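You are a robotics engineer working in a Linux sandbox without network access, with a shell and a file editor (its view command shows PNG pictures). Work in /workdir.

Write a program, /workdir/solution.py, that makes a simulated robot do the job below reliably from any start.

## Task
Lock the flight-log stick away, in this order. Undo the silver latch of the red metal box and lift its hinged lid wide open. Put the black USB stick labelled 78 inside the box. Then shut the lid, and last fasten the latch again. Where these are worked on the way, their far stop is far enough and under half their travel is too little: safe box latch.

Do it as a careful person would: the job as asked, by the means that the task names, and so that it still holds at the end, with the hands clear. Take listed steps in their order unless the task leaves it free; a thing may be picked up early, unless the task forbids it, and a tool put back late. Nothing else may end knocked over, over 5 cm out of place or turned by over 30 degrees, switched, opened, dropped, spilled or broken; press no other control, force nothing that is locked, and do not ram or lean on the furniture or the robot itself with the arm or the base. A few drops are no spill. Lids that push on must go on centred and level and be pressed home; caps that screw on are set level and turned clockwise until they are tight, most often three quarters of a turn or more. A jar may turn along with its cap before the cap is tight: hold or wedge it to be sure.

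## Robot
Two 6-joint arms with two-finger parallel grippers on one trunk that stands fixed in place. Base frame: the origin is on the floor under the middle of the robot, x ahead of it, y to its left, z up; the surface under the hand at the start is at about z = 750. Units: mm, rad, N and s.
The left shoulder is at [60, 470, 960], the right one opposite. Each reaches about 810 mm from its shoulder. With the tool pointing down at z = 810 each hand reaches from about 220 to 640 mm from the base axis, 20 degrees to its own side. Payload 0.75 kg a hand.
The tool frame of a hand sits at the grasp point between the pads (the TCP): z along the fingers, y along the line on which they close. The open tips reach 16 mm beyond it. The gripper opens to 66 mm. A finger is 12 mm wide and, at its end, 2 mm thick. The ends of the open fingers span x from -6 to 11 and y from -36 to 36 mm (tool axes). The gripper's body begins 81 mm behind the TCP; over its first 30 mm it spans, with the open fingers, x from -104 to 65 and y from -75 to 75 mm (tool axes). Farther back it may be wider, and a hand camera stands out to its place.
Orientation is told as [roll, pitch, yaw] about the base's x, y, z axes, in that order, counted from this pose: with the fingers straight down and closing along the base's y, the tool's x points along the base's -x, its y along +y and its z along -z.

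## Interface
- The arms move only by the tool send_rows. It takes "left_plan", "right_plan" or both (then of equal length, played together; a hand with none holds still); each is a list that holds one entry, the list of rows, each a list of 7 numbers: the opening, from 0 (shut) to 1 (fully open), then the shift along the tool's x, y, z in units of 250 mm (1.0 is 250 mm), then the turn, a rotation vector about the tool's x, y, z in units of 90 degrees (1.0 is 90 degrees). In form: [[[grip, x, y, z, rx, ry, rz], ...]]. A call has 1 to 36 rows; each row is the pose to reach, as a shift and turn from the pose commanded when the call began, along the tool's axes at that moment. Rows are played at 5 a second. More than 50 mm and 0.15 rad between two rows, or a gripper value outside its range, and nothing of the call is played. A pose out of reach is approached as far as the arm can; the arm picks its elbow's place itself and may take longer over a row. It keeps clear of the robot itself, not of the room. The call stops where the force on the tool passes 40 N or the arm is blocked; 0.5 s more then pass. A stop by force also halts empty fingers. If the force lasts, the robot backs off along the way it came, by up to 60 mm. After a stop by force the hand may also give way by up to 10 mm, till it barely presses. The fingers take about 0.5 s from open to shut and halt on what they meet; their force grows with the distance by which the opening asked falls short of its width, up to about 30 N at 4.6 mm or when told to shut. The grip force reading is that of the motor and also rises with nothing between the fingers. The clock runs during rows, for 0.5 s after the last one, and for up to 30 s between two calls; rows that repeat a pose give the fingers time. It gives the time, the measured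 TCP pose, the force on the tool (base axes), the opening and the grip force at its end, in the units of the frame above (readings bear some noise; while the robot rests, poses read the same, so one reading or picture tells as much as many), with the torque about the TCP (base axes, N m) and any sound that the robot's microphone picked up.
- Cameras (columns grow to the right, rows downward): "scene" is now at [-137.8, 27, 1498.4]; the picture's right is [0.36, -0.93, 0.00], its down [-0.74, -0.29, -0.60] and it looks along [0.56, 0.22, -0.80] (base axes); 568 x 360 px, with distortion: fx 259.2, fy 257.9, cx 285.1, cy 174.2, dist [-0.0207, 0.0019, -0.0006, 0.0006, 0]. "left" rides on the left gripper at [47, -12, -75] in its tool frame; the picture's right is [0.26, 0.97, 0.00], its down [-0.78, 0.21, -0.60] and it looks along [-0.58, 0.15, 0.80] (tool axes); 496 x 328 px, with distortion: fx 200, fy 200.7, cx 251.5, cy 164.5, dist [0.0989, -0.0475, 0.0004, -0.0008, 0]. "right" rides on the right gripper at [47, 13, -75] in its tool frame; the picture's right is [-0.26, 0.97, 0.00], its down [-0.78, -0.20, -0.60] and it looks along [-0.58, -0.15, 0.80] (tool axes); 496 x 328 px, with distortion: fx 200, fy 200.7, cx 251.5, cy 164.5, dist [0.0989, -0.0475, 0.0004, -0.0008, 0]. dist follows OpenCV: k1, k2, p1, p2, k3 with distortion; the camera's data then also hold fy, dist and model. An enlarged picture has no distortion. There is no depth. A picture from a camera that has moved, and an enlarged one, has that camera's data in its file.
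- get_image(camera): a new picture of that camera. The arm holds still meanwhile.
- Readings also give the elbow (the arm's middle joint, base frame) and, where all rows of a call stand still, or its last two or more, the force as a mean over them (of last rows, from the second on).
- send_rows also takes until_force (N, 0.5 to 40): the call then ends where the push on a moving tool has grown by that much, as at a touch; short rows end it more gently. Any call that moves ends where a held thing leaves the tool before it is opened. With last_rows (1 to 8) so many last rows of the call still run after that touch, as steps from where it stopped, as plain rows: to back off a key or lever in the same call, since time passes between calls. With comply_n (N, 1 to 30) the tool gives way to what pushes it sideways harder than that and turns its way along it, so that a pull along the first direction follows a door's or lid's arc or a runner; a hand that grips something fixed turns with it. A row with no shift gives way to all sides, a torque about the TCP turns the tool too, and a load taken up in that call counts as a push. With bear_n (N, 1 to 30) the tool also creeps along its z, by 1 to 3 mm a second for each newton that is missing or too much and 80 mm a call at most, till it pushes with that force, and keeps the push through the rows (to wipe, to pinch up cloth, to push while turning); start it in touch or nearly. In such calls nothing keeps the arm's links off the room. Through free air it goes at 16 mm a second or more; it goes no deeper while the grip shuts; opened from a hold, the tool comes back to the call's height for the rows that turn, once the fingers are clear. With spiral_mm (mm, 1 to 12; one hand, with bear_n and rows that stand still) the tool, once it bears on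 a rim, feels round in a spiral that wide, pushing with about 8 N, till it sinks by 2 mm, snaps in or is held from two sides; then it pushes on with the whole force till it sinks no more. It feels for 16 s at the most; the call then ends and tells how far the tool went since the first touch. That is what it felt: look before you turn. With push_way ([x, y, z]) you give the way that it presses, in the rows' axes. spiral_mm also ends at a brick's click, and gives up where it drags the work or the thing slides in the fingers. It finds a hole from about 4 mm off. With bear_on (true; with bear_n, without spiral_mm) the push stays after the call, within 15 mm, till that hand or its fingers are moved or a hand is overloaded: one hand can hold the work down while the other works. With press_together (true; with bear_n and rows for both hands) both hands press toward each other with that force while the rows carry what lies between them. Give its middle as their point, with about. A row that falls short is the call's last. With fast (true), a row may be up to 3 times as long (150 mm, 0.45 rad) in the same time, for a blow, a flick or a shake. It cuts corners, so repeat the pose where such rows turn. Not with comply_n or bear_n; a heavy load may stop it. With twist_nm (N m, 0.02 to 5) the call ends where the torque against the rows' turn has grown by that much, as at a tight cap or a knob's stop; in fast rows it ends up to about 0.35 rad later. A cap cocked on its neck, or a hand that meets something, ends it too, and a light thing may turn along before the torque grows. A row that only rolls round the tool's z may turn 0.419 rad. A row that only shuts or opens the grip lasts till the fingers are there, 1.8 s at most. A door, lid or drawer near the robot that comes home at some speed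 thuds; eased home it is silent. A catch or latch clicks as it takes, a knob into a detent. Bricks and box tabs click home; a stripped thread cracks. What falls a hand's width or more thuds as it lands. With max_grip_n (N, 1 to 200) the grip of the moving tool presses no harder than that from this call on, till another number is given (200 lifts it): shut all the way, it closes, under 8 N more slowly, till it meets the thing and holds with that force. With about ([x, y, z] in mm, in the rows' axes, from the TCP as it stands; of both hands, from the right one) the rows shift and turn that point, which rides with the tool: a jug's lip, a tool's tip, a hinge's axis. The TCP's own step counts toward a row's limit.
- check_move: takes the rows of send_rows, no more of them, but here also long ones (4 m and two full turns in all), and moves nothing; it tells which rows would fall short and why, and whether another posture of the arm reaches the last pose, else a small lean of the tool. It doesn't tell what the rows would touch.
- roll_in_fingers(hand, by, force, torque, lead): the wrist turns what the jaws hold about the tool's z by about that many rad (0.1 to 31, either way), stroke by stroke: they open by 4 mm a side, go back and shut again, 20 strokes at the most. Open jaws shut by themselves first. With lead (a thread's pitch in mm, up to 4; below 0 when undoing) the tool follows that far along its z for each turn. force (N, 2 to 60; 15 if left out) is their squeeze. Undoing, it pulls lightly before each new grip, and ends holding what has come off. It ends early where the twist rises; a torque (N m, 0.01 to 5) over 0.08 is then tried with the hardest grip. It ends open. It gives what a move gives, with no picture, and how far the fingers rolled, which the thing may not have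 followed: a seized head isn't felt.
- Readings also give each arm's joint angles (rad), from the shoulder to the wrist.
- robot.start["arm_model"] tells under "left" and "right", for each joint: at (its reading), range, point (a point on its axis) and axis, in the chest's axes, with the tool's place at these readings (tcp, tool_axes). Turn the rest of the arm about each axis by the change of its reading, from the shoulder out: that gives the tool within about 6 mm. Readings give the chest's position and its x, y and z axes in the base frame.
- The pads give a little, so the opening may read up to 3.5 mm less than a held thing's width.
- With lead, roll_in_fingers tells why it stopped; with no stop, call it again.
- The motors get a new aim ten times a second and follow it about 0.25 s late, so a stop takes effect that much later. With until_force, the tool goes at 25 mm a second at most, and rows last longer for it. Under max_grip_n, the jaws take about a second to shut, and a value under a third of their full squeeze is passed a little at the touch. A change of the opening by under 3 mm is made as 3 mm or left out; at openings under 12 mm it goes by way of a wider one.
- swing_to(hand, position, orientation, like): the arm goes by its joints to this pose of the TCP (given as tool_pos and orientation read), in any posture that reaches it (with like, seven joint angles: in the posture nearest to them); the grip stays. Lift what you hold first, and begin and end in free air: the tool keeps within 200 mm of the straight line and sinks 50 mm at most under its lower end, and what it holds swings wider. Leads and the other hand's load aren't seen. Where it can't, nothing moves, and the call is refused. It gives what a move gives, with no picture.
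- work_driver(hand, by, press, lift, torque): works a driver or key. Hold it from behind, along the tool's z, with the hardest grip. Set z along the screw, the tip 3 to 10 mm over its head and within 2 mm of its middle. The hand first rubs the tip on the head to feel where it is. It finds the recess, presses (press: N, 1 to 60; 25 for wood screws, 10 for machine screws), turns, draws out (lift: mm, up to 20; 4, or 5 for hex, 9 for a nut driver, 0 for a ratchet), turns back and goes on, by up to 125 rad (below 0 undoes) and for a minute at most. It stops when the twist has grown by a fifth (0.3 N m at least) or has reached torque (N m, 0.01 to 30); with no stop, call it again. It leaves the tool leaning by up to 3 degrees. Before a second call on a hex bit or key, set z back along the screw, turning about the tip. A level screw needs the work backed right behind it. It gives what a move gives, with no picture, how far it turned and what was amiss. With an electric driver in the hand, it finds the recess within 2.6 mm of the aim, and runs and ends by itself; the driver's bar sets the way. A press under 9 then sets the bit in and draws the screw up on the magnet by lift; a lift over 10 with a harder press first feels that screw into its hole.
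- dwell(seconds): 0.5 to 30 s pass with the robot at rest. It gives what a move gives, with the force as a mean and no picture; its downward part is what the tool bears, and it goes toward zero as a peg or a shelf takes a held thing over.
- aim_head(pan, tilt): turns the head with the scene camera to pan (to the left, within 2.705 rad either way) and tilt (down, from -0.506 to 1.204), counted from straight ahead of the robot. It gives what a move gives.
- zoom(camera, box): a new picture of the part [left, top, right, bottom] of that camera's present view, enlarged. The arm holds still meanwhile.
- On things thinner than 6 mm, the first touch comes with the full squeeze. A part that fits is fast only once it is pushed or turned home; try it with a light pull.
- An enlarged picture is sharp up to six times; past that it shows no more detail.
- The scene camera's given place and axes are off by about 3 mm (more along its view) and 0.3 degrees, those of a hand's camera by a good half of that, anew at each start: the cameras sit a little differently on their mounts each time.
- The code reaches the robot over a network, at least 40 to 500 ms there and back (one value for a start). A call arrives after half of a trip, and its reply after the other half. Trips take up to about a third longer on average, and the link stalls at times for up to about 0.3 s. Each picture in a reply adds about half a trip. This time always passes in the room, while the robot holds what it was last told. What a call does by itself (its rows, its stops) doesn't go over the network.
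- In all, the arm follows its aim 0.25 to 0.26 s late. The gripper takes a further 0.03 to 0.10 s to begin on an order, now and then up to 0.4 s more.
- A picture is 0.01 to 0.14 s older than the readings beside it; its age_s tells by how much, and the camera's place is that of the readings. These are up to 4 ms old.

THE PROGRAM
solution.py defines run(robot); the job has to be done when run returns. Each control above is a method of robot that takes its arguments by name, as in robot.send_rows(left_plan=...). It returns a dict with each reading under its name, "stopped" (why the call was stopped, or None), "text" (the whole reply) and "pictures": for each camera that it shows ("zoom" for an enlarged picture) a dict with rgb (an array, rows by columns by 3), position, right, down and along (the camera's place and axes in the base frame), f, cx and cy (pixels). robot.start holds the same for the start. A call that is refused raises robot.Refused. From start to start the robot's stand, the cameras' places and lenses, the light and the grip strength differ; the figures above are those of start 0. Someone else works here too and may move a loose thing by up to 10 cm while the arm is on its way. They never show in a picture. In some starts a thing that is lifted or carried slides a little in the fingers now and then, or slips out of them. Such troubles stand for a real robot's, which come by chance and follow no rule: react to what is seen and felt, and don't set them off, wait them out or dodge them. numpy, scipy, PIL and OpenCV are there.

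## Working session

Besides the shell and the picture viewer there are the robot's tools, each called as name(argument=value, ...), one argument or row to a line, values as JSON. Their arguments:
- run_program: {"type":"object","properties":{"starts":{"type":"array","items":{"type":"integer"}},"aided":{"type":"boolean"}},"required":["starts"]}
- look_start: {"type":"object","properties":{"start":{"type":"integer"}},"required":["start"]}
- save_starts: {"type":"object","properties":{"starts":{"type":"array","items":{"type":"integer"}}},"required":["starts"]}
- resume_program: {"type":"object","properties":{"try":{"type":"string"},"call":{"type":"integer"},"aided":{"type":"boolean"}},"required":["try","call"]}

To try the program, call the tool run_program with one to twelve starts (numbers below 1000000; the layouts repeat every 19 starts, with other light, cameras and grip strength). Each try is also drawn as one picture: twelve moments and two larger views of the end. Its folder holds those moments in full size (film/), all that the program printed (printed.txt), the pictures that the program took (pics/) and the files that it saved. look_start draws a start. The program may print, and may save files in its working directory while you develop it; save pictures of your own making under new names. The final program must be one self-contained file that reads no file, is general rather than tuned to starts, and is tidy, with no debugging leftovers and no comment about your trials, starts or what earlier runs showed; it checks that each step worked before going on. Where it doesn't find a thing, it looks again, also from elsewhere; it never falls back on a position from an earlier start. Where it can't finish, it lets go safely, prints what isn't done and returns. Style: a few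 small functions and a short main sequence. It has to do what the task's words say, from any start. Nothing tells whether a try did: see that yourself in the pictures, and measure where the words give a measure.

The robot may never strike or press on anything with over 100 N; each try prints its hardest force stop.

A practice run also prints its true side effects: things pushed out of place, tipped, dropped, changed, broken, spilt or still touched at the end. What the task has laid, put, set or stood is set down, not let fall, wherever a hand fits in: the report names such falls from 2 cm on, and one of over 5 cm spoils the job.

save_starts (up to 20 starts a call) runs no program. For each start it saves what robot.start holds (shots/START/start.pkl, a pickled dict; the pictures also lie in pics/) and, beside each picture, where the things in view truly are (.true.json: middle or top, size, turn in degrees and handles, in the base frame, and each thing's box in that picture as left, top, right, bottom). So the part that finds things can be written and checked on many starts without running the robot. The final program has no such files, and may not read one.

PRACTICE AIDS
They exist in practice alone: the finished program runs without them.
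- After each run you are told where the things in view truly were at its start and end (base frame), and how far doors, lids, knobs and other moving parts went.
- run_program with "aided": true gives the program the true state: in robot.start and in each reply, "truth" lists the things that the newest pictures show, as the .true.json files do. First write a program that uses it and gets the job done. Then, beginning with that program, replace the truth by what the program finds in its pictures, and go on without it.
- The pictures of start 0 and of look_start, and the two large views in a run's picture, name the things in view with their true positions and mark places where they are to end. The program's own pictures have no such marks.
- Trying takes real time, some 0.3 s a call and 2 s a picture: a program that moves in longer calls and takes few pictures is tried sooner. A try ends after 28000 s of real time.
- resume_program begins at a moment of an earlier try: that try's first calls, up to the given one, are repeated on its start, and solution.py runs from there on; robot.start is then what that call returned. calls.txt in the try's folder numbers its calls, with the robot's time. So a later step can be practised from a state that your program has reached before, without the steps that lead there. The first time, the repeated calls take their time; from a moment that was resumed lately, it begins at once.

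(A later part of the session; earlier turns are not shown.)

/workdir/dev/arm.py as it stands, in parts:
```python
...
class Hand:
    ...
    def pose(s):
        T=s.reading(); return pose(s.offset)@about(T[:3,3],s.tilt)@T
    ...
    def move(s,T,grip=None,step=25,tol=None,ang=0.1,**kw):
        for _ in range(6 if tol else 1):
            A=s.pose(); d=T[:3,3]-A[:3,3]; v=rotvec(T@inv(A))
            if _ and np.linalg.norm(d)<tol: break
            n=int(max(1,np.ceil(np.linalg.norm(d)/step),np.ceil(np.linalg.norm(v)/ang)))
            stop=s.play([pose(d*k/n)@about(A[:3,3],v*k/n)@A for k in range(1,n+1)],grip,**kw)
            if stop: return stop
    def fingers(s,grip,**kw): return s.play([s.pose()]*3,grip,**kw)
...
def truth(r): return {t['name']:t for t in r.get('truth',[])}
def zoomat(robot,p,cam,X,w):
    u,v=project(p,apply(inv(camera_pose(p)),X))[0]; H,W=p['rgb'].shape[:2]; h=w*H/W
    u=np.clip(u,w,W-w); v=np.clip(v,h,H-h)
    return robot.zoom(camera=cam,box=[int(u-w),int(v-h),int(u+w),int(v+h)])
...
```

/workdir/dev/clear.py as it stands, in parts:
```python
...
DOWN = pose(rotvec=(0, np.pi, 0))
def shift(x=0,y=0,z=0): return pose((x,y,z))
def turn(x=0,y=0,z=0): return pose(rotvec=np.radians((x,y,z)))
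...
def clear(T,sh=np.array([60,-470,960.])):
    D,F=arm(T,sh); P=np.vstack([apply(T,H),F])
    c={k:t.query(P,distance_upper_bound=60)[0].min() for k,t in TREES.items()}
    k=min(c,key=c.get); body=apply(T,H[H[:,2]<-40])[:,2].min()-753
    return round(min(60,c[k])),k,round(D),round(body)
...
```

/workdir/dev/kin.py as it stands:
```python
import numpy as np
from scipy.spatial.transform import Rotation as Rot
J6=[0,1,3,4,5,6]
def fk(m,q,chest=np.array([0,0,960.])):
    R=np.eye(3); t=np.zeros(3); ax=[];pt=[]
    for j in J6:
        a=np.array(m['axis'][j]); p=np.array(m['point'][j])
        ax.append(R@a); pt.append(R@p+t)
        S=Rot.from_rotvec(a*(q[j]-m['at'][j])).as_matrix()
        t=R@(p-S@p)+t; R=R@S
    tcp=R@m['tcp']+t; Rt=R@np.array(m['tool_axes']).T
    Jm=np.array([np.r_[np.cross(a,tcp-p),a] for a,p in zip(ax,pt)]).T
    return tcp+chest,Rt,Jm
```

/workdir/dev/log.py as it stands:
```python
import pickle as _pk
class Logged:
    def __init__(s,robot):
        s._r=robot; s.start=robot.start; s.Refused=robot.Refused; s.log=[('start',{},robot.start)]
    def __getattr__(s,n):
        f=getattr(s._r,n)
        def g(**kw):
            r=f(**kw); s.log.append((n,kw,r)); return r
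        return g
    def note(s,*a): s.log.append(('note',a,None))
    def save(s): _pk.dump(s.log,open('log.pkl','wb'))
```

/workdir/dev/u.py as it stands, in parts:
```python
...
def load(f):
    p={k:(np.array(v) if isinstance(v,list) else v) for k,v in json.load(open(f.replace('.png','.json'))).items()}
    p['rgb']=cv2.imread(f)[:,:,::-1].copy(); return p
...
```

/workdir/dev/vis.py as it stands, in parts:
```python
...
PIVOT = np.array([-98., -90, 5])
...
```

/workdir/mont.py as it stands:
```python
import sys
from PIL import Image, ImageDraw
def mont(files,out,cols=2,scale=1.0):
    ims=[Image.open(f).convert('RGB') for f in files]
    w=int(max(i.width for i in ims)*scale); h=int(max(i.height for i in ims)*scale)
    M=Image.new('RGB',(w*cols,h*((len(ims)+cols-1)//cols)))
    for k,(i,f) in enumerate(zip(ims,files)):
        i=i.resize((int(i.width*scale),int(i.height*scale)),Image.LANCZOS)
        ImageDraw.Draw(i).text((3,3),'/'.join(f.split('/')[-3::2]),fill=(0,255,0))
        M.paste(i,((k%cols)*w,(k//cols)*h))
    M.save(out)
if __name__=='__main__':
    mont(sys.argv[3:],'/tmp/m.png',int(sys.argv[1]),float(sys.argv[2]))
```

View /workdir/start0/pics/000_scene.png

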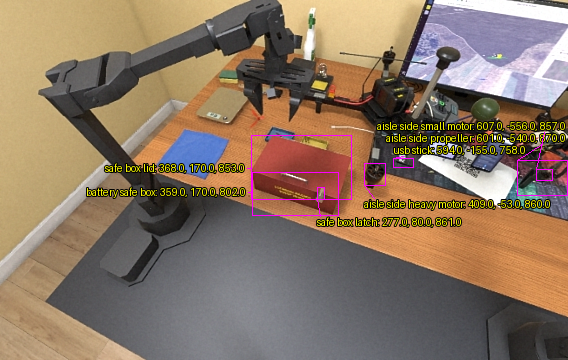

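```bash
cd /workdir && ls runs/006_start0 runs/006_start0/pics runs/006_start0/film runs/005_start0/pics shots/0 shots/0/pics; cat runs/005_start0/printed.txt | cut -c1-220; cat shots/0/pics/*scene*.true.json | head -c 6000
```

```text
runs/005_start0/pics:
000_left.json
000_left.png
000_right.json
000_right.png
000_scene.json
000_scene.png
002_scene.json
002_scene.png
004_left.json
004_left.png
012_left.json
012_left.png
013_zoom.json
013_zoom.png
023_left.json
023_left.png
024_zoom.json
024_zoom.png
027_zoom.json
027_zoom.png
029_scene.json
029_scene.png
031_scene.json
031_scene.png
033_scene.json
033_scene.png
035_scene.json
035_scene.png
037_scene.json
037_scene.png
042_scene.json
042_scene.png
043_zoom.json
043_zoom.png
051_left.json
051_left.png
052_zoom.json
052_zoom.png
056_scene.json
056_scene.png
058_scene.json
058_scene.png
060_scene.json
060_scene.png
062_scene.json
062_scene.png
064_scene.json
064_scene.png
065_left.json
065_left.png
066_zoom.json
066_zoom.png
067_zoom.json
067_zoom.png

runs/006_start0:
calls.txt
film
film.png
log.pkl
pics
printed.txt
solution.py

runs/006_start0/film:
00_0s.png
01_3s.png
02_8s.png
03_15s.png
04_23s.png
05_30s.png
06_30s.png
07_35s.png
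08_40s.png
09_46s.png
10_46s.png
11_46s.png

runs/006_start0/pics:
000_left.json
000_left.png
000_right.json
000_right.png
000_scene.json
000_scene.png
003_scene.json
003_scene.png
004_zoom.json
004_zoom.png
006_left.json
006_left.png
010_left.json
010_left.png
016_left.json
016_left.png
022_right.json
022_right.png
024_right.json
024_right.png
027_right.json
027_right.png
029_right.json
029_right.png
031_right.json
031_right.png
032_zoom.json
032_zoom.png
040_right.json
040_right.png
041_scene.json
041_scene.png
045_scene.json
045_scene.png

shots/0:
pics
start.pkl

shots/0/pics:
000_left.json
000_left.png
000_left.true.json
000_right.json
000_right.png
000_right.true.json
000_scene.json
000_scene.png
000_scene.true.json
l 3.6 [ 271.5   83.8 1007.1] err [-0.5  3.8  2.1] [ 0.4  0.2 -0. ] F [-8. 15. -6.] M [0.33 0.26 0.01] w 66.0 0.1 
look [-1.7 -2.   3.6] [-1.9  0.4  2.1] 207 309
l 5.2 [275.1  73.4 930.1] err [ 3.1 -6.6  5.1] [-0.8 -0.4  0.4] F [ 2. -3.  6.] M [0.22 0.22 0.06] w 66.0 0.0 
l 6.1 [271.7  80.7 919.8] err [-0.3  0.7 -5.2] [0.5 0.2 0.1] F [ 5. -8.  5.] M [0.35 0.15 0.08] w 66.0 0.1 
l 7.0 [271.7  80.9 918.9] err [-0.3  0.9 -6.1] [ 0.6  0.1 -0.3] F [ 5. -9.  2.] M [0.26 0.02 0.04] w 66.0 0.0 
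l 7.8 [270.9  81.1 919.3] err [-1.1  1.1 -5.7] [ 0.6  0.3 -0.2] F [ 3. -5. -5.] M [-0.3  -0.29 -0.02] w 66.0 0.1 
l 8.7 [270.3  82.  920.2] err [-1.7  2.  -4.8] [ 0.9  0.5 -0.2] F [-0.  2. -8.] M [-0.34 -0.24 -0.02] w 66.0 0.1 
l 9.6 [271.1  80.4 925.3] err [-0.9  0.4  0.3] [ 0.1  0.1 -0.2] F [-0.  0. -9.] M [-0.04  0.    0.01] w 66.0 0.0 
look [-3.8 -3.9 -0.4] [-1.7 -0.7  2.4] 282 352
l 11.0 [275.4  73.9 917.3] err [ 3.4 -6.1 17.3] [-2.2 -1.5  0.1] F [ 2. -6.  4.] M [0.36 0.06 0.01] w 26.0 0.0 
l 11.9 [272.5  79.8 903.2] err [ 0.5 -0.2  3.2] [-0.7 -0.1  0.1] F [ 1. -4.  6.] M [0.36 0.09 0.02] w 26.0 0.0 
l 12.8 [271.8  81.7 897.4] err [-0.2  1.7 -2.6] [0.2 0.2 0. ] F [-4.  8.  1.] M [-0.38 -0.11  0.01] w 26.0 0.1 
l 13.6 [271.2  82.  897.2] err [-0.8  2.  -2.8] [ 0.5  0.2 -0.1] F [-5. 11. -2.] M [-0.34 -0.09  0.01] w 26.0 0.1 
l 14.5 [271.4  81.  898.8] err [-0.6  1.  -1.2] [ 0.5  0.1 -0.1] F [-8. 12. -2.] M [-0.35 -0.12  0.02] w 26.0 0.0 
l 15.4 [271.7  80.5 898.9] err [-0.3  0.5 -1.1] [ 0.2  0.  -0.1] F [-5.  7.  1.] M [0.36 0.14 0.02] w 26.0 0.0 
l 16.5 [274.4  75.7 888.6] err [ 2.4 -4.3  8.6] [-0.9 -0.6 -0. ] F [ 2. -4.  7.] M [ 0.35  0.09 -0.04] w 26.0 0.2 
l 17.3 [271.8  79.8 880.3] err [-0.2 -0.2  0.3] [-0.2  0.   0.2] F [ 2. -3.  6.] M [ 0.35  0.1  -0.07] w 26.0 0.1 
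l 20.3 [271.8  79.9 878.6] err [ 0.   0.1 -1.7] [-0.1  0.2 -0.2] F [-5.  5.  3.] M [-0.4  -0.3   0.03] w 3.8 18.2 
l 22.2 [271.5  78.9 878.9] err [-0.3 -1.   0.3] [-0.3 -0.3  0.8] F [-5.  6.  3.] M [0.1  0.15 0.09] w 3.8 18.2 
   STATE [('safe box latch', 29.1), ('safe box lid', -0.0), ('battery safe box', [359.0, 170.0, 802.0])]
l 24.1 [271.   78.5 878.9] err [-0.5 -0.4  0. ] [-0.1 -0.  -0.3] F [ 0. -2.  7.] M [0.38 0.12 0.05] w 4.0 18.3 
   STATE [('safe box latch', 60.1), ('safe box lid', -0.0), ('battery safe box', [359.0, 170.0, 802.0])]
l 25.9 [270.4  78.6 878.9] err [-0.6  0.1  0. ] [-0.2 -0.   0. ] F [-4.  5.  5.] M [-0.2  -0.16  0.04] w 4.0 18.5 
   STATE [('safe box latch', 84.8), ('safe box lid', -0.0), ('battery safe box', [359.0, 170.0, 802.0])]
l 27.3 [270.3  78.5 878.9] err [-0.1 -0.1  0. ] [ 0.1 -0.   1. ] F [-4.  4.  4.] M [-0.24 -0.34  0.24] w 4.0 18.6  heard: click
   STATE [('safe box latch', 90.0), ('safe box lid', -0.0), ('battery safe box', [359.0, 170.0, 802.0])]
l 29.2 [269.9  78.6 878.8] err [-0.4  0.1 -0.1] [ 0.1  0.1 -0.1] F [-3.  1.  5.] M [-0.3  -0.36  0.32] w 5.5 20.3 
   STATE [('safe box latch', 90.0), ('safe box lid', -0.0), ('battery safe box', [359.0, 170.0, 802.0])]
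l 30.4 [270.1  78.7 878.8] err [0.2 0.1 0. ] [-0.1  0.2 -1.1] F [-4.  2.  4.] M [-0.3  -0.41  0.16] w 4.5 17.3 
l 31.8 [271.4  79.9 878.2] err [ 1.3  1.2 -0.6] [ 0.3 -0.1 -0.1] F [-0.  2.  4.] M [-0.17  0.01 -0.01] w 16.5 0.1 
l 33.1 [270.2  82.7 926.7] err [ -1.2   2.8 -21.5] [2.3 1.3 0.1] F [-1.  2. -8.] M [-0.34 -0.08  0.  ] w 16.5 0.1 
l 34.0 [272.2  79.8 948.4] err [ 0.8 -0.1  0.2] [ 0.2 -0.   0. ] F [-1.  1. -9.] M [-0.26 -0.24 -0.06] w 16.5 0.1 
   STATE [('safe box latch', 90.0), ('safe box lid', -0.0), ('battery safe box', [359.0, 170.0, 802.0])]
l 35.9 [290.3 182.1 935.1] err [-0.7 -2.9  7.1] [-0.7 -0.3 -0.5] F [11. -9. -1.] M [ 0.2   0.22 -0.14] w 29.5 0.2 
l 36.8 [290.  185.1 932.1] err [-1.   0.1  4.1] [-1.1 -0.   0.1] F [ 9. -8.  2.] M [ 0.06  0.35 -0.09] w 29.5 0.0 
l 37.7 [291.  187.1 931.1] err [0.  2.1 3.1] [-0.4 -0.2  0.4] F [-2.  2.  1.] M [ 0.08  0.34 -0.16] w 29.5 0.1 
l 38.6 [291.  185.4 928.6] err [0.  0.4 0.6] [ 0.2 -0.2 -0.1] F [-10.   8.  -3.] M [-0.2  -0.17  0.14] w 29.5 0.0 
l 40.1 [293.6 181.5 887.8] err [ 2.6 -3.5  4.8] [-0.1 -0.6 -0.1] F [ 3. -1.  6.] M [ 0.22  0.25 -0.19] w 29.5 0.0 
l 41.0 [290.7 183.5 882.9] err [-0.3 -1.5 -0.1] [-0.1  0.   0.1] F [ 2. -2.  6.] M [ 0.21  0.29 -0.18] w 29.5 0.0 
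l 44.2 [288.4 183.3 881.3] err [-2.3 -0.2 -1.6] [-0.3  0.5 -0.2] F [-1. -1.  7.] M [-0.03  0.17 -0.08] w 3.5 18.8 
l 45.7 [302.1 185.7 921.6] err [ -7.7   2.4 -14.8] [ 1.6  1.9 -0.5] F [ -7.   1. -10.] M [-0.18 -0.26  0.11] w 3.2 18.1 
   STATE [('safe box latch', 90.0), ('safe box lid', 14.8), ('battery safe box', [361.0, 172.0, 802.0])]
l 47.4 [345.2 187.2 976.3] err [ 4.2  1.5 10.2] [-1.  -1.7  0.6] F [-11.   3.  -9.] M [-0.24 -0.24  0.15] w 3.0 16.9 
   STATE [('safe box latch', 90.0), ('safe box lid', 38.9), ('battery safe box', [361.0, 174.0, 802.0])]
l 49.1 [ 396.4  186.4 1005.4] err [-0.6 -0.8  0.6] [-0.   0.1  0. ] F [-16.   7.  -6.] M [-0.25 -0.15  0.14] w 3.0 16.7 
   STATE [('safe box latch', 90.0), ('safe box lid', 59.0), ('battery safe box', [361.0, 174.0, 802.0])]
l 50.9 [ 454.4  185.5 1014.9] err [-0.4 -0.9  0.4] [-0.1  0.2  0. ] F [-19.   7.  -7.] M [-0.1  -0.22  0.19] w 2.8 15.8 
   STATE [('safe box latch', 90.0), ('safe box lid', 79.0), ('battery safe box', [361.0, 174.0, 802.0])]
l 52.8 [ 513.8  184.3 1003.8] err [ 1.4 -1.2  0.4] [ 0.  -0.1 -0.1] F [-26.   8.  -8.] M [-0.1  -0.27  0.17] w 2.5 17.7 
   STATE [('safe box latch', 90.0), ('safe box lid', 99.4), ('battery safe box', [361.0, 174.0, 802.0])]
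{"time_s": 0.0, "things": [{"name": "safe box latch", "centre": [277.0, 80.0, 861.0], "handles": [[272.0, 80.0, 867.0]], "moves": "turns", "axis": [0.0, 0.0, -1.0], "pivot": [272.0, 80.0, 855.0], "now": 0.0, "shut_open": [0.0, 90.0], "box": [317, 187, 324, 199]}, {"name": "safe box lid", "centre": [368.0, 170.0, 853.0], "handles": [[291.0, 170.0, 883.0]], "moves": "turns", "axis": [0.0, 1.0, 0.0], "pivot": [458.0, 170.0, 850.0], "now": -0.0, "shut_open": [0.0, 100.0], "box": [251, 135, 351, 199]}, {"name": "usb stick", "centre": [594.0, -155.0, 758.0], "size": [20.0, 10.0, 71.0], "yaw": -4.0, "tilt": 90, "foot_top_z": [753.0, 762.0], "box": [393, 158, 413, 167]}, {"name": "battery safe box", "centre": [359.0, 170.0, 802.0], "size": [280.0, 191.0, 105.0], "yaw": -90.0, "tilt": 0, "foot_top_z": [750.0, 855.0], "box": [252, 172, 338, 215]}, {"name": "propeller nut", "centre": [409.0, -53.0, 907.0], "size": [13.0, 11.0, 8.0], "yaw": -90.0, "tilt": 0, "foot_top_z": [903.0, 911.0]}, {"name": "aisle side heavy motor", "centre": [409.0, -53.0, 860.0], "handles": [[409.0, -53.0, 852.0]], "moves": "turns", "axis": [0.0, 0.0, 1.0], "pivot": [409.0, -53.0, 842.0], "now": -0.0, "shut_open": [0.0, 360.0], "box": [364, 163, 385, 185]}, {"name": "aisle side propeller", "centre": [601.0, -540.0, 870.0], "size": [141.0, 150.0, 8.0], "yaw": -90.0, "tilt": 0, "foot_top_z": [866.0, 874.0], "box": [517, 160, 567, 195]}, {"name": "aisle side small motor", "centre": [607.0, -556.0, 857.0], "handles": [[607.0, -556.0, 860.0]], "moves": "turns", "axis": [0.0, 0.0, 1.0], "pivot": [607.0, -556.0, 850.0], "now": 0.0, "shut_open": [0.0, 360.0], "box": [536, 169, 552, 180]}]}
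```

```bash
cd /workdir && python3 mont.py 2 1.5 runs/006_start0/pics/003_scene.png runs/006_start0/pics/004_zoom.png runs/006_start0/pics/022_right.png runs/006_start0/pics/024_right.png runs/006_start0/pics/027_right.png runs/006_start0/pics/029_right.png
```

```text
(no output)
```

View /tmp/m.png

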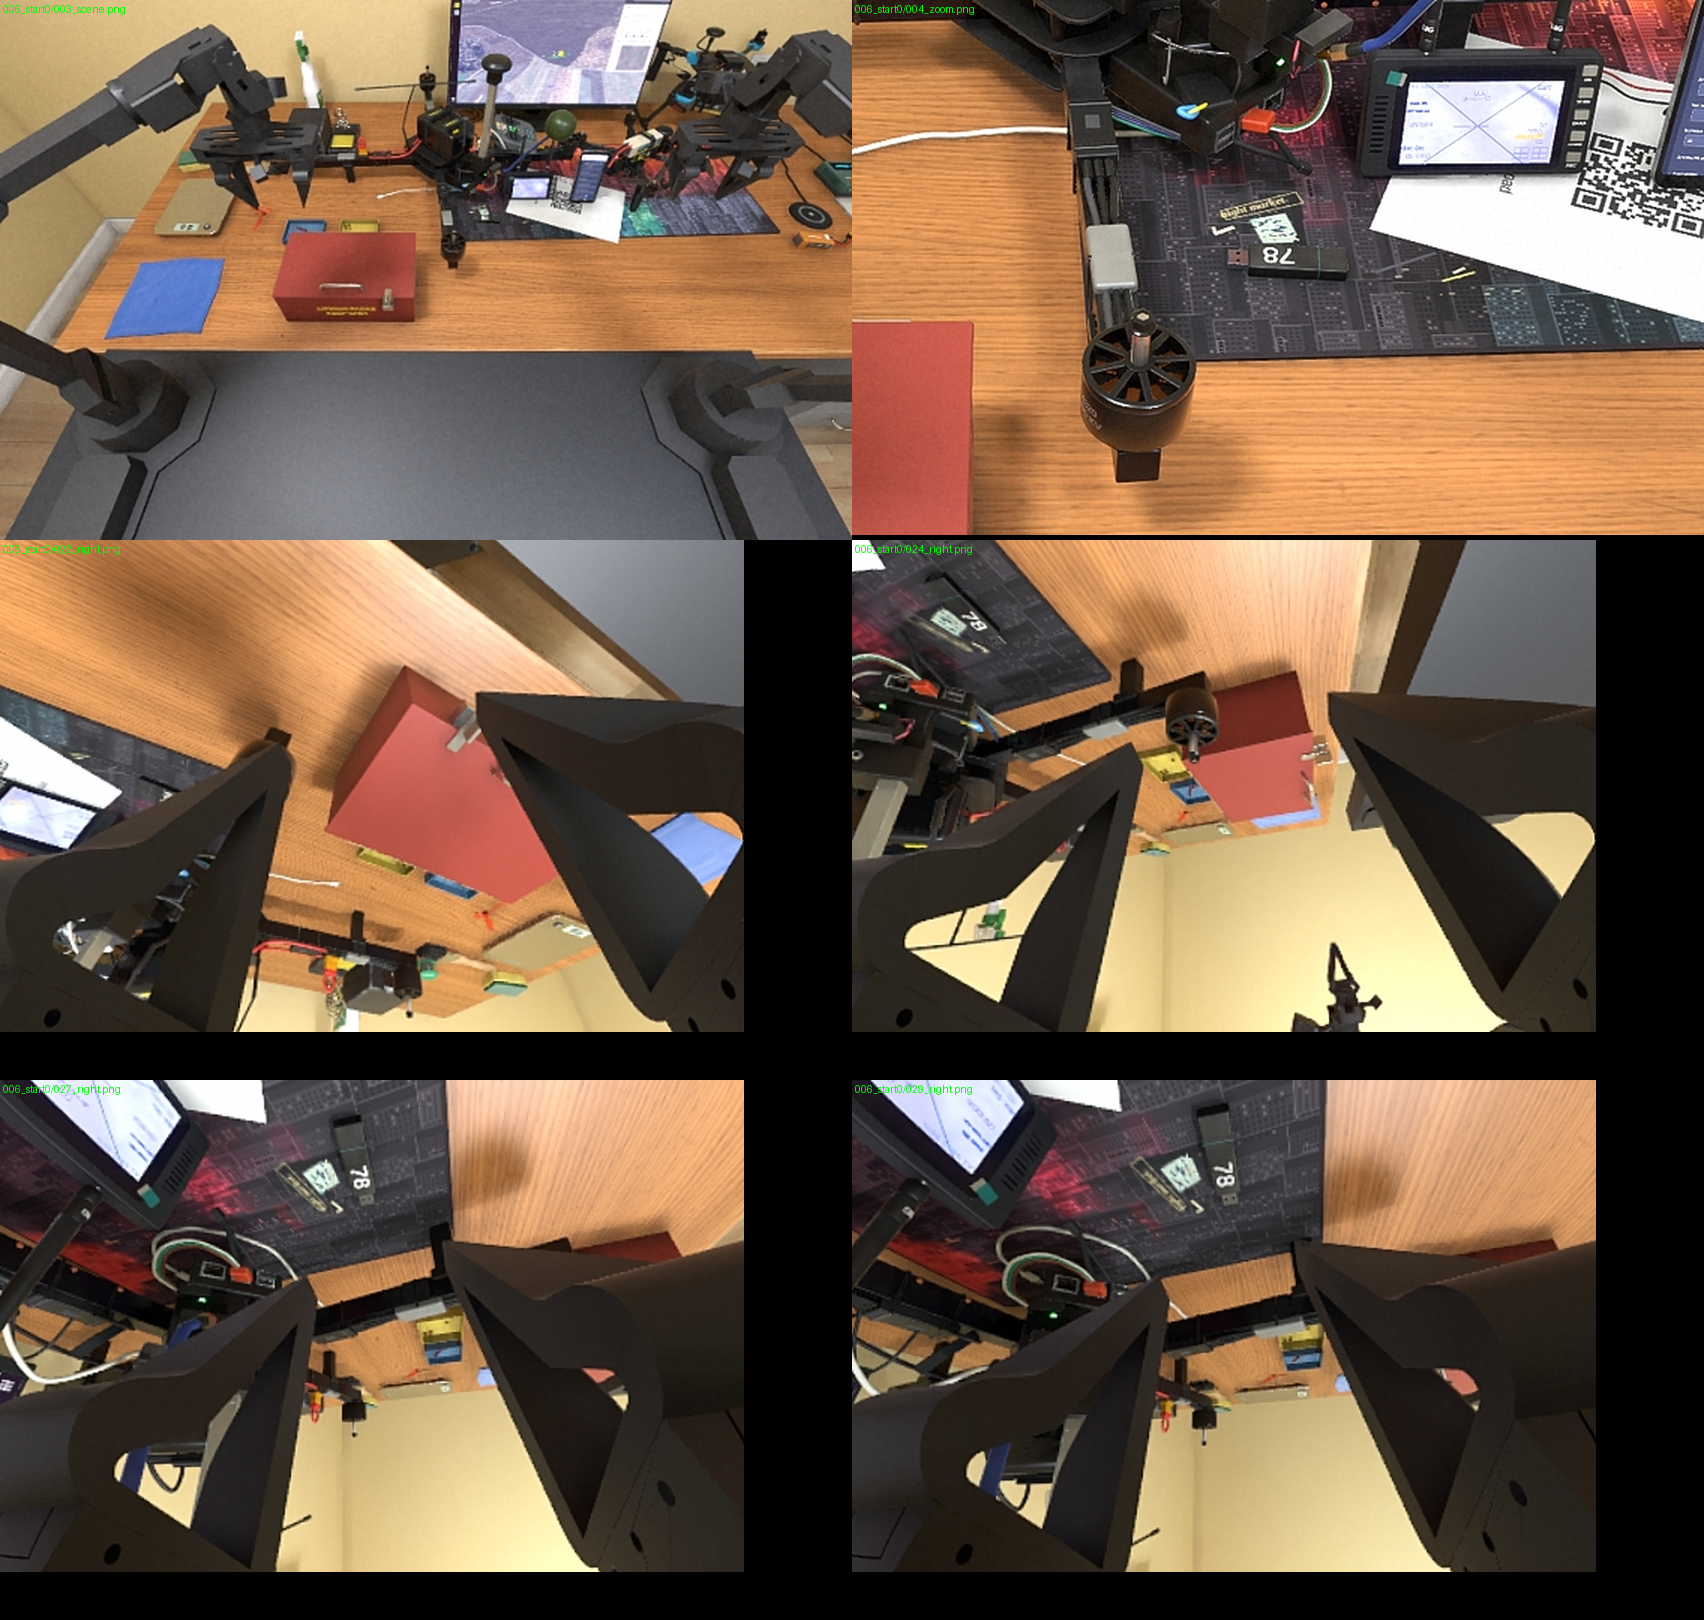

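```bash
cd /workdir && cat > dev/c2.py <<'E'
import sys; sys.path.insert(0,'dev')
from clear import *
import pickle
m=pickle.load(open('shots/0/start.pkl','rb'))['arm_model']['right']
print(np.round(m['range'],2).tolist())
S=shift(594,-155,754)@turn(z=-4)
for roll in (90,-90):
  for off in (-15,):
    for yaw in (0,-15,-30,-45):
        for bx in (0,10):
            print(roll,off,yaw,bx,[ (ay,)+clear(S@shift(y=off)@turn(z=yaw)@turn(y=-bx)@turn(x=ay)@turn(z=roll)@DOWN@shift(z=-13)) for ay in (20,25,30,35,40)])
E
python3 dev/c2.py
```

```text
[[-3.05, 3.05], [-1.82, 1.22], [0.0, 0.0], [0.03, 3.11], [-3.05, 3.05], [-1.83, 2.2], [-3.05, 3.05]]
90 -15 0 0 [(20, 0, 'stalk', 575, 47), (25, 3, 'stalk', 567, 44), (30, 3, 'stalk', 561, 37), (35, 1, 'stalk', 555, 28), (40, 1, 'stalk', 550, 20)]
90 -15 0 10 [(20, 0, 'stalk', 544, 37), (25, 4, 'fc2', 537, 34), (30, 14, 'fc2', 532, 30), (35, 17, 'recv', 527, 23), (40, 16, 'recv', 524, 15)]
90 -15 -15 0 [(20, 1, 'fc', 559, 47), (25, 1, 'fc', 548, 44), (30, 1, 'fc2', 537, 37), (35, 1, 'fc2', 528, 28), (40, 1, 'stalk', 519, 20)]
90 -15 -15 10 [(20, 2, 'fc2', 535, 37), (25, 12, 'fc2', 523, 34), (30, 18, 'fc2', 513, 30), (35, 21, 'fc2', 505, 23), (40, 25, 'fc2', 497, 15)]
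90 -15 -30 0 [(20, 1, 'stalk', 547, 47), (25, 1, 'fc', 533, 44), (30, 1, 'fc2', 519, 37), (35, 0, 'fc2', 506, 28), (40, 1, 'fc2', 495, 20)]
90 -15 -30 10 [(20, 3, 'fc', 531, 37), (25, 7, 'fc2', 516, 34), (30, 8, 'fc2', 503, 30), (35, 13, 'fc2', 491, 23), (40, 21, 'fc2', 480, 15)]
90 -15 -45 0 [(20, 0, 'fc', 540, 47), (25, 1, 'fc2', 524, 44), (30, 1, 'fc2', 508, 37), (35, 1, 'fc2', 494, 28), (40, 1, 'fc2', 480, 20)]
90 -15 -45 10 [(20, 1, 'fc2', 534, 37), (25, 1, 'fc2', 517, 34), (30, 3, 'fc2', 502, 30), (35, 7, 'fc2', 487, 23), (40, 17, 'fc2', 474, 15)]
-90 -15 0 0 [(20, 0, 'stalk', 575, 47), (25, 3, 'fc2', 567, 44), (30, 2, 'fc2', 561, 35), (35, 3, 'fc2', 555, 22), (40, 4, 'fc2', 550, 10)]
-90 -15 0 10 [(20, 0, 'stalk', 544, 37), (25, 4, 'fc2', 537, 34), (30, 14, 'fc2', 532, 30), (35, 17, 'recv', 527, 18), (40, 16, 'recv', 524, 6)]
-90 -15 -15 0 [(20, 1, 'stalk', 559, 47), (25, 3, 'fc2', 548, 44), (30, 3, 'fc2', 537, 35), (35, 5, 'fc2', 528, 22), (40, 9, 'fc2', 519, 10)]
-90 -15 -15 10 [(20, 2, 'fc2', 535, 37), (25, 12, 'fc2', 523, 34), (30, 19, 'fc2', 513, 30), (35, 22, 'fc2', 505, 18), (40, 25, 'fc2', 497, 6)]
-90 -15 -30 0 [(20, 1, 'stalk', 547, 47), (25, 3, 'fc2', 533, 44), (30, 4, 'fc2', 519, 35), (35, 8, 'fc2', 506, 22), (40, 16, 'fc2', 495, 10)]
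-90 -15 -30 10 [(20, 8, 'fc2', 531, 37), (25, 13, 'fc2', 516, 34), (30, 18, 'fc2', 503, 30), (35, 23, 'fc2', 491, 18), (40, 27, 'fc2', 480, 6)]
-90 -15 -45 0 [(20, 1, 'loop', 540, 47), (25, 2, 'loop', 524, 44), (30, 7, 'fc2', 508, 35), (35, 15, 'fc2', 494, 22), (40, 22, 'fc2', 480, 10)]
-90 -15 -45 10 [(20, 5, 'fc2', 534, 37), (25, 11, 'fc2', 517, 34), (30, 17, 'fc2', 502, 30), (35, 24, 'fc2', 487, 18), (40, 30, 'fc2', 474, 6)]
```

```bash
cd /workdir && cat > dev/c3.py <<'E'
import sys; sys.path.insert(0,'dev')
from clear import *
from kin import *
import pickle
np.set_printoptions(suppress=True,linewidth=200,precision=2)
st=pickle.load(open('shots/0/start.pkl','rb'))
def ik(side,T,q):
    m=st['arm_model'][side]; q=np.array(q,float)
    for i in range(200):
        p,R,J=fk(m,q); e=np.r_[T[:3,3]-p,200*Rot.from_matrix(T[:3,:3]@R.T).as_rotvec()]
        if np.linalg.norm(e)<.1: break
        J[3:]*=200; d=np.linalg.solve(J.T@J+25*np.eye(6),J.T@e); q[J6]+=d*min(1,.1/abs(d).max())
    return q
if __name__=='__main__':
  S=shift(594,-155,754)@turn(z=-4)
  for off in (-15,-20):
    for yaw in (-15,-25):
        for bx in (10,15):
            print(off,yaw,bx,[ (ay,)+clear(S@shift(y=off)@turn(z=yaw)@turn(y=-bx)@turn(x=ay)@turn(z=-90)@DOWN@shift(z=-13)) for ay in (28,32,35)])
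  G=S@shift(y=-18)@turn(z=-20)@turn(y=-10)@turn(x=33)@turn(z=-90)@DOWN@shift(z=-13)
  q=st['right_joint angles']
  for d in ((-230,-100,250),(-200,-80,150),(-130,-40,120),(-130,-40,60),(-90,-30,60),(-50,-15,45),(-10,-8,25),(0,0,20),(0,0,0)):
    T=pose(d)@G; q=ik('right',T,q); print(d,clear(T),q)
E
python3 dev/c3.py
```

```text
-15 -15 10 [(28, 17, 'fc2', 517, 31), (32, 20, 'fc2', 510, 26), (35, 22, 'fc2', 505, 18)]
-15 -15 15 [(28, 15, 'fc2', 506, 26), (32, 22, 'fc2', 499, 23), (35, 27, 'fc2', 494, 16)]
-15 -25 10 [(28, 17, 'fc2', 510, 31), (32, 20, 'fc2', 501, 26), (35, 22, 'fc2', 494, 18)]
-15 -25 15 [(28, 19, 'fc2', 502, 26), (32, 27, 'fc2', 492, 23), (35, 30, 'fc2', 486, 16)]
-20 -15 10 [(28, 18, 'fc2', 515, 31), (32, 20, 'fc2', 507, 26), (35, 22, 'fc2', 502, 18)]
-20 -15 15 [(28, 19, 'fc2', 504, 26), (32, 26, 'fc2', 496, 23), (35, 31, 'ant', 492, 16)]
-20 -25 10 [(28, 17, 'fc2', 508, 31), (32, 20, 'fc2', 498, 26), (35, 23, 'fc2', 492, 18)]
-20 -25 15 [(28, 24, 'fc2', 499, 26), (32, 28, 'fc2', 490, 23), (35, 30, 'fc2', 484, 16)]
(-230, -100, 250) (60, 'fc', 333, 273) [ 0.43 -0.32  0.    2.17  0.37  0.77  2.17]
(-200, -80, 150) (60, 'fc', 310, 173) [ 0.45 -0.04  0.    2.26  0.61  0.43  1.89]
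(-130, -40, 120) (59, 'ball', 377, 143) [0.46 0.25 0.   2.   0.62 0.41 1.89]
(-130, -40, 60) (60, 'fc', 367, 83) [0.46 0.39 0.   2.04 0.98 0.29 1.51]
(-90, -30, 60) (60, 'fc', 407, 83) [0.44 0.48 0.   1.86 0.8  0.35 1.68]
(-50, -15, 45) (45, 'stalk', 449, 68) [0.43 0.61 0.   1.67 0.7  0.4  1.78]
(-10, -8, 25) (24, 'fc2', 488, 48) [0.41 0.76 0.   1.46 0.64 0.45 1.84]
(0, 0, 20) (14, 'fc2', 501, 43) [0.42 0.8  0.   1.39 0.6  0.47 1.88]
(0, 0, 0) (21, 'fc2', 501, 23) [0.42 0.85 0.   1.39 0.64 0.44 1.83]
```

```bash
cd /workdir && cat >> dev/log.py <<'E'
import builtins as _b
_lf=open('log.txt','w')
def print(*a): _b.print(*a,file=_lf,flush=True)
E
cat > dev/e5.py <<'E'
def main(robot):
    T=truth(robot.start)
    box=pose(np.array(T['safe box latch']['pivot'])-PIVOT)
    L=Hand(robot,'left'); R=Hand(robot,'right')
    robot.aim_head(pan=0.0,tilt=0.9)
    R.move(shift(300,-400,1120)@DOWN)
    r=robot.get_image(camera='scene'); p=r['pictures']['scene']
    def state(cam='scene'):
        T=truth(robot.get_image(camera=cam)); print('   STATE',[(n,T[n]['centre'],T[n]['yaw']) for n in ('usb stick','battery safe box') if n in T]); return T
    t=truth(r)['usb stick']; st=np.array(t['centre'])
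    zoomat(robot,p,'scene',st,47)
    S=shift(st[0],st[1],754)@turn(z=t['yaw'])
    G=S@shift(y=-18)@turn(z=-20)@turn(y=-12)@turn(x=32)@turn(z=-90)@DOWN@shift(z=-13)
    R.move(shift(-230,-130,250)@G,grip=0.6)
    def look():
        r=robot.get_image(camera='right'); T=truth(r); q=r['pictures']['right']
        print('   STATE',[(n,T[n]['centre'],T[n]['yaw']) for n in ('usb stick','battery safe box') if n in T])
        zoomat(robot,q,'right',st,83)
        return 'usb stick' in T and np.linalg.norm(T['usb stick']['centre']-st)<5
    ok=True
    for d in ((-130,-40,130),(-130,-40,55),(-50,-20,45),(-10,-15,25)):
        R.move(pose(d)@G,tol=3)
        ok=look()
        if not ok and d[0]>-100: break
    if ok:
        R.move(G,step=10,tol=2); R.move(shift(z=-5)@G); look(); zoomat(robot,p,'scene',st,47)
        R.fingers(0,max_grip_n=25); look()
        R.move(shift(-10,-15,25)@G,step=10); look()
    R.move(shift(-130,-40,55)@G); look(); zoomat(robot,p,'scene',R.pose()[:3,3],47)
E
cat dev/vis.py dev/log.py dev/arm.py dev/e5.py > solution.py
```

```text
(no output)
```

run_program(
  starts=[6,7,8],
  aided=true,
)

```text
start 6: the program ran to its end; ended at 24 s after 21 calls; force stops 0; side effects: none; picture: runs/007_start6/film.png
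truly, at the start (base frame, mm): safe box latch middle [277.0, 80.0, 861.0], turned to 0.0 degrees (shut 0.0, open 90.0); safe box lid middle [368.0, 170.0, 853.0], turned to -0.0 degrees (shut 0.0, open 100.0); usb stick middle [594.0, -155.0, 758.0], turned -4.0 degrees; battery safe box middle [359.0, 170.0, 802.0], turned -90.0 degrees; propeller nut middle [409.0, -53.0, 907.0], turned -90.0 degrees; aisle side heavy motor middle [409.0, -53.0, 860.0], turned to -0.0 degrees (shut 0.0, open 360.0); aisle side propeller middle [601.0, -540.0, 870.0], turned -90.0 degrees; aisle side small motor middle [607.0, -556.0, 857.0], turned to 0.0 degrees (shut 0.0, open 360.0); yellow parts tray middle [545.0, 180.0, 759.0], turned -90.0 degrees
truly, at the end (base frame, mm): safe box latch middle [277.0, 80.0, 861.0], turned to 0.0 degrees (shut 0.0, open 90.0); safe box lid middle [368.0, 170.0, 853.0], turned to -0.0 degrees (shut 0.0, open 100.0); usb stick middle [542.0, -85.0, 758.0], turned -12.0 degrees; aisle side heavy motor middle [409.0, -53.0, 860.0], turned to -0.0 degrees (shut 0.0, open 360.0); propeller nut middle [409.0, -53.0, 907.0], turned -90.0 degrees; video receiver middle [688.0, -278.0, 793.0], turned -89.0 degrees; receiver channel button middle [677.0, -340.0, 784.0], slid to -0.0 (shut 0.0, open 1.0); outer whip aerial middle [711.0, -242.0, 877.0], turned to -0.0 degrees (shut 0.0, open 75.0); marker sheet middle [667.0, -387.0, 753.0], its own corners [[627.0, -210.0, 753.0], [513.0, -484.0, 753.0], [707.0, -565.0, 753.0], [821.0, -290.0, 754.0]], 100% lying open; inner whip aerial middle [712.0, -319.0, 875.0], turned to -0.0 degrees (shut 0.0, open 75.0); phone middle [680.0, -426.0, 828.0], turned -93.0 degrees; heavy drone middle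 [770.0, -25.0, 952.0], turned -90.0 degrees; white data lead middle [742.0, -38.0, 754.0]; battery safe box middle [359.0, 170.0, 802.0], turned -90.0 degrees; aisle side small motor middle [607.0, -556.0, 857.0], turned to 0.0 degrees (shut 0.0, open 360.0); inner heavy motor middle [785.0, -386.0, 864.0], turned to -0.0 degrees (shut 0.0, open 360.0)
truly, parts that move: safe box latch turns from 0 (shut) to 90 (open) degrees: 0 at the start, 0 to 0 on the way, 0 at the end; safe box lid turns from 0 (shut) to 100 (open) degrees: -0 at the start, -0 to -0 on the way, -0 at the end; aisle side heavy motor turns from 0 (shut) to 360 (open) degrees: -0 at the start, -0 to -0 on the way, -0 at the end; aisle side small motor turns from 0 (shut) to 360 (open) degrees: 0 at the start, 0 to 0 on the way, 0 at the end; inner whip aerial turns from 0 (shut) to 75 (open) degrees: -0 at the start, -0 to -0 on the way, -0 at the end; receiver power button slides from 0 (shut) to 1 (open) mm: -0 at the start, -0 to -0 on the way, -0 at the end; outer whip aerial turns from 0 (shut) to 75 (open) degrees: -0 at the start, -0 to -0 on the way, -0 at the end; receiver search button slides from 0 (shut) to 1 (open) mm: -0 at the start, -0 to -0 on the way, -0 at the end

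start 7: the program ran to its end; ended at 26 s after 39 calls; force stops 1, the hardest at 46 N; side effects: usb stick is still touched; picture: runs/007_start7/film.png
truly, at the start (base frame, mm): safe box latch middle [227.0, 130.0, 861.0], turned to 0.0 degrees (shut 0.0, open 90.0); safe box lid middle [318.0, 220.0, 853.0], turned to -0.0 degrees (shut 0.0, open 100.0); usb stick middle [544.0, -105.0, 758.0], turned -4.0 degrees; battery safe box middle [309.0, 220.0, 802.0], turned -90.0 degrees; aisle side propeller middle [551.0, -490.0, 870.0], turned -90.0 degrees; aisle side small motor middle [557.0, -506.0, 857.0], turned to 0.0 degrees (shut 0.0, open 360.0); blue parts tray middle [495.0, 370.0, 759.0], turned -90.0 degrees; propeller nut middle [359.0, -3.0, 907.0], turned -90.0 degrees; yellow parts tray middle [495.0, 230.0, 759.0], turned -90.0 degrees
truly, at the end (base frame, mm): safe box latch middle [227.0, 130.0, 861.0], turned to 0.0 degrees (shut 0.0, open 90.0); safe box lid middle [318.0, 220.0, 853.0], turned to -0.0 degrees (shut 0.0, open 100.0); usb stick middle [425.0, -144.0, 807.0], turned -22.0 degrees; aisle side heavy motor middle [359.0, -3.0, 860.0], turned to -0.0 degrees (shut 0.0, open 360.0); propeller nut middle [359.0, -3.0, 907.0], turned -90.0 degrees; video receiver middle [638.0, -228.0, 793.0], turned -89.0 degrees; receiver record button middle [623.0, -290.0, 771.0], slid to -0.0 (shut 0.0, open 1.0); receiver channel button middle [627.0, -290.0, 784.0], slid to -0.0 (shut 0.0, open 1.0); outer whip aerial middle [661.0, -192.0, 877.0], turned to -0.0 degrees (shut 0.0, open 75.0); marker sheet middle [617.0, -337.0, 753.0], its own corners [[577.0, -160.0, 753.0], [463.0, -434.0, 753.0], [657.0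, -515.0, 753.0], [771.0, -240.0, 754.0]], 100% lying open; inner whip aerial middle [662.0, -269.0, 875.0], turned to -0.0 degrees (shut 0.0, open 75.0); phone middle [630.0, -376.0, 828.0], turned -93.0 degrees; heavy drone middle [720.0, 26.0, 952.0], turned -90.0 degrees; white data lead middle [692.0, 12.0, 754.0]; inner heavy motor middle [735.0, -336.0, 864.0], turned to -0.0 degrees (shut 0.0, open 360.0); aisle side small motor middle [557.0, -506.0, 857.0], turned to 0.0 degrees (shut 0.0, open 360.0)
truly, parts that move: safe box latch turns from 0 (shut) to 90 (open) degrees: 0 at the start, 0 to 0 on the way, 0 at the end; safe box lid turns from 0 (shut) to 100 (open) degrees: -0 at the start, -0 to -0 on the way, -0 at the end; aisle side small motor turns from 0 (shut) to 360 (open) degrees: 0 at the start, 0 to 0 on the way, 0 at the end; aisle side heavy motor turns from 0 (shut) to 360 (open) degrees: -0 at the start, -0 to -0 on the way, -0 at the end; inner whip aerial turns from 0 (shut) to 75 (open) degrees: -0 at the start, -0 to -0 on the way, -0 at the end; receiver power button slides from 0 (shut) to 1 (open) mm: -0 at the start, -0 to -0 on the way, -0 at the end; outer whip aerial turns from 0 (shut) to 75 (open) degrees: -0 at the start, -0 to -0 on the way, -0 at the end; receiver search button slides from 0 (shut) to 1 (open) mm: -0 at the start, -0 to -0 on the way, -0 at the end

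start 8: the program ran to its end; ended at 26 s after 39 calls; force stops 1, the hardest at 54 N; side effects: none; picture: runs/007_start8/film.png
truly, at the start (base frame, mm): safe box latch middle [227.0, 80.0, 861.0], turned to 0.0 degrees (shut 0.0, open 90.0); safe box lid middle [318.0, 170.0, 853.0], turned to -0.0 degrees (shut 0.0, open 100.0); usb stick middle [544.0, -155.0, 758.0], turned -4.0 degrees; battery safe box middle [309.0, 170.0, 802.0], turned -90.0 degrees; propeller nut middle [359.0, -53.0, 907.0], turned -90.0 degrees; aisle side propeller middle [551.0, -540.0, 870.0], turned -90.0 degrees; aisle side small motor middle [557.0, -556.0, 857.0], turned to 0.0 degrees (shut 0.0, open 360.0); blue parts tray middle [495.0, 320.0, 759.0], turned -90.0 degrees; yellow parts tray middle [495.0, 180.0, 759.0], turned -90.0 degrees; aisle side heavy motor middle [359.0, -53.0, 860.0], turned to -0.0 degrees (shut 0.0, open 360.0)
truly, at the end (base frame, mm): safe box latch middle [227.0, 80.0, 861.0], turned to 0.0 degrees (shut 0.0, open 90.0); safe box lid middle [318.0, 170.0, 853.0], turned to -0.0 degrees (shut 0.0, open 100.0); usb stick middle [549.0, -158.0, 758.0], turned -12.0 degrees; aisle side heavy motor middle [359.0, -53.0, 860.0], turned to -0.0 degrees (shut 0.0, open 360.0); propeller nut middle [359.0, -53.0, 907.0], turned -90.0 degrees; video receiver middle [638.0, -278.0, 793.0], turned -89.0 degrees; receiver record button middle [623.0, -340.0, 771.0], slid to -0.0 (shut 0.0, open 1.0); receiver channel button middle [627.0, -340.0, 784.0], slid to -0.0 (shut 0.0, open 1.0); receiver band button middle [631.0, -340.0, 798.0], slid to -0.0 (shut 0.0, open 1.0); outer whip aerial middle [661.0, -242.0,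 877.0], turned to -0.0 degrees (shut 0.0, open 75.0); marker sheet middle [617.0, -387.0, 753.0], its own corners [[577.0, -210.0, 753.0], [463.0, -484.0, 753.0], [657.0, -565.0, 753.0], [771.0, -290.0, 754.0]], 100% lying open; inner whip aerial middle [662.0, -319.0, 875.0], turned to -0.0 degrees (shut 0.0, open 75.0); phone middle [630.0, -426.0, 828.0], turned -93.0 degrees; phone stand middle [665.0, -428.0, 784.0], turned to 44.0 degrees (shut 0.0, open 44.0); heavy drone middle [720.0, -25.0, 952.0], turned -90.0 degrees; black jumper wire middle [706.0, -373.0, 754.0]
truly, parts that move: safe box latch turns from 0 (shut) to 90 (open) degrees: 0 at the start, 0 to 0 on the way, 0 at the end; safe box lid turns from 0 (shut) to 100 (open) degrees: -0 at the start, -0 to -0 on the way, -0 at the end; aisle side small motor turns from 0 (shut) to 360 (open) degrees: 0 at the start, 0 to 0 on the way, 0 at the end; aisle side heavy motor turns from 0 (shut) to 360 (open) degrees: -0 at the start, -0 to -0 on the way, -0 at the end; inner whip aerial turns from 0 (shut) to 75 (open) degrees: -0 at the start, -0 to -0 on the way, -0 at the end; receiver power button slides from 0 (shut) to 1 (open) mm: -0 at the start, -0 to -0 on the way, -0 at the end; outer whip aerial turns from 0 (shut) to 75 (open) degrees: -0 at the start, -0 to -0 on the way, -0 at the end; receiver search button slides from 0 (shut) to 1 (open) mm: -0 at the start, -0 to -0 on the way, -0 at the end
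```

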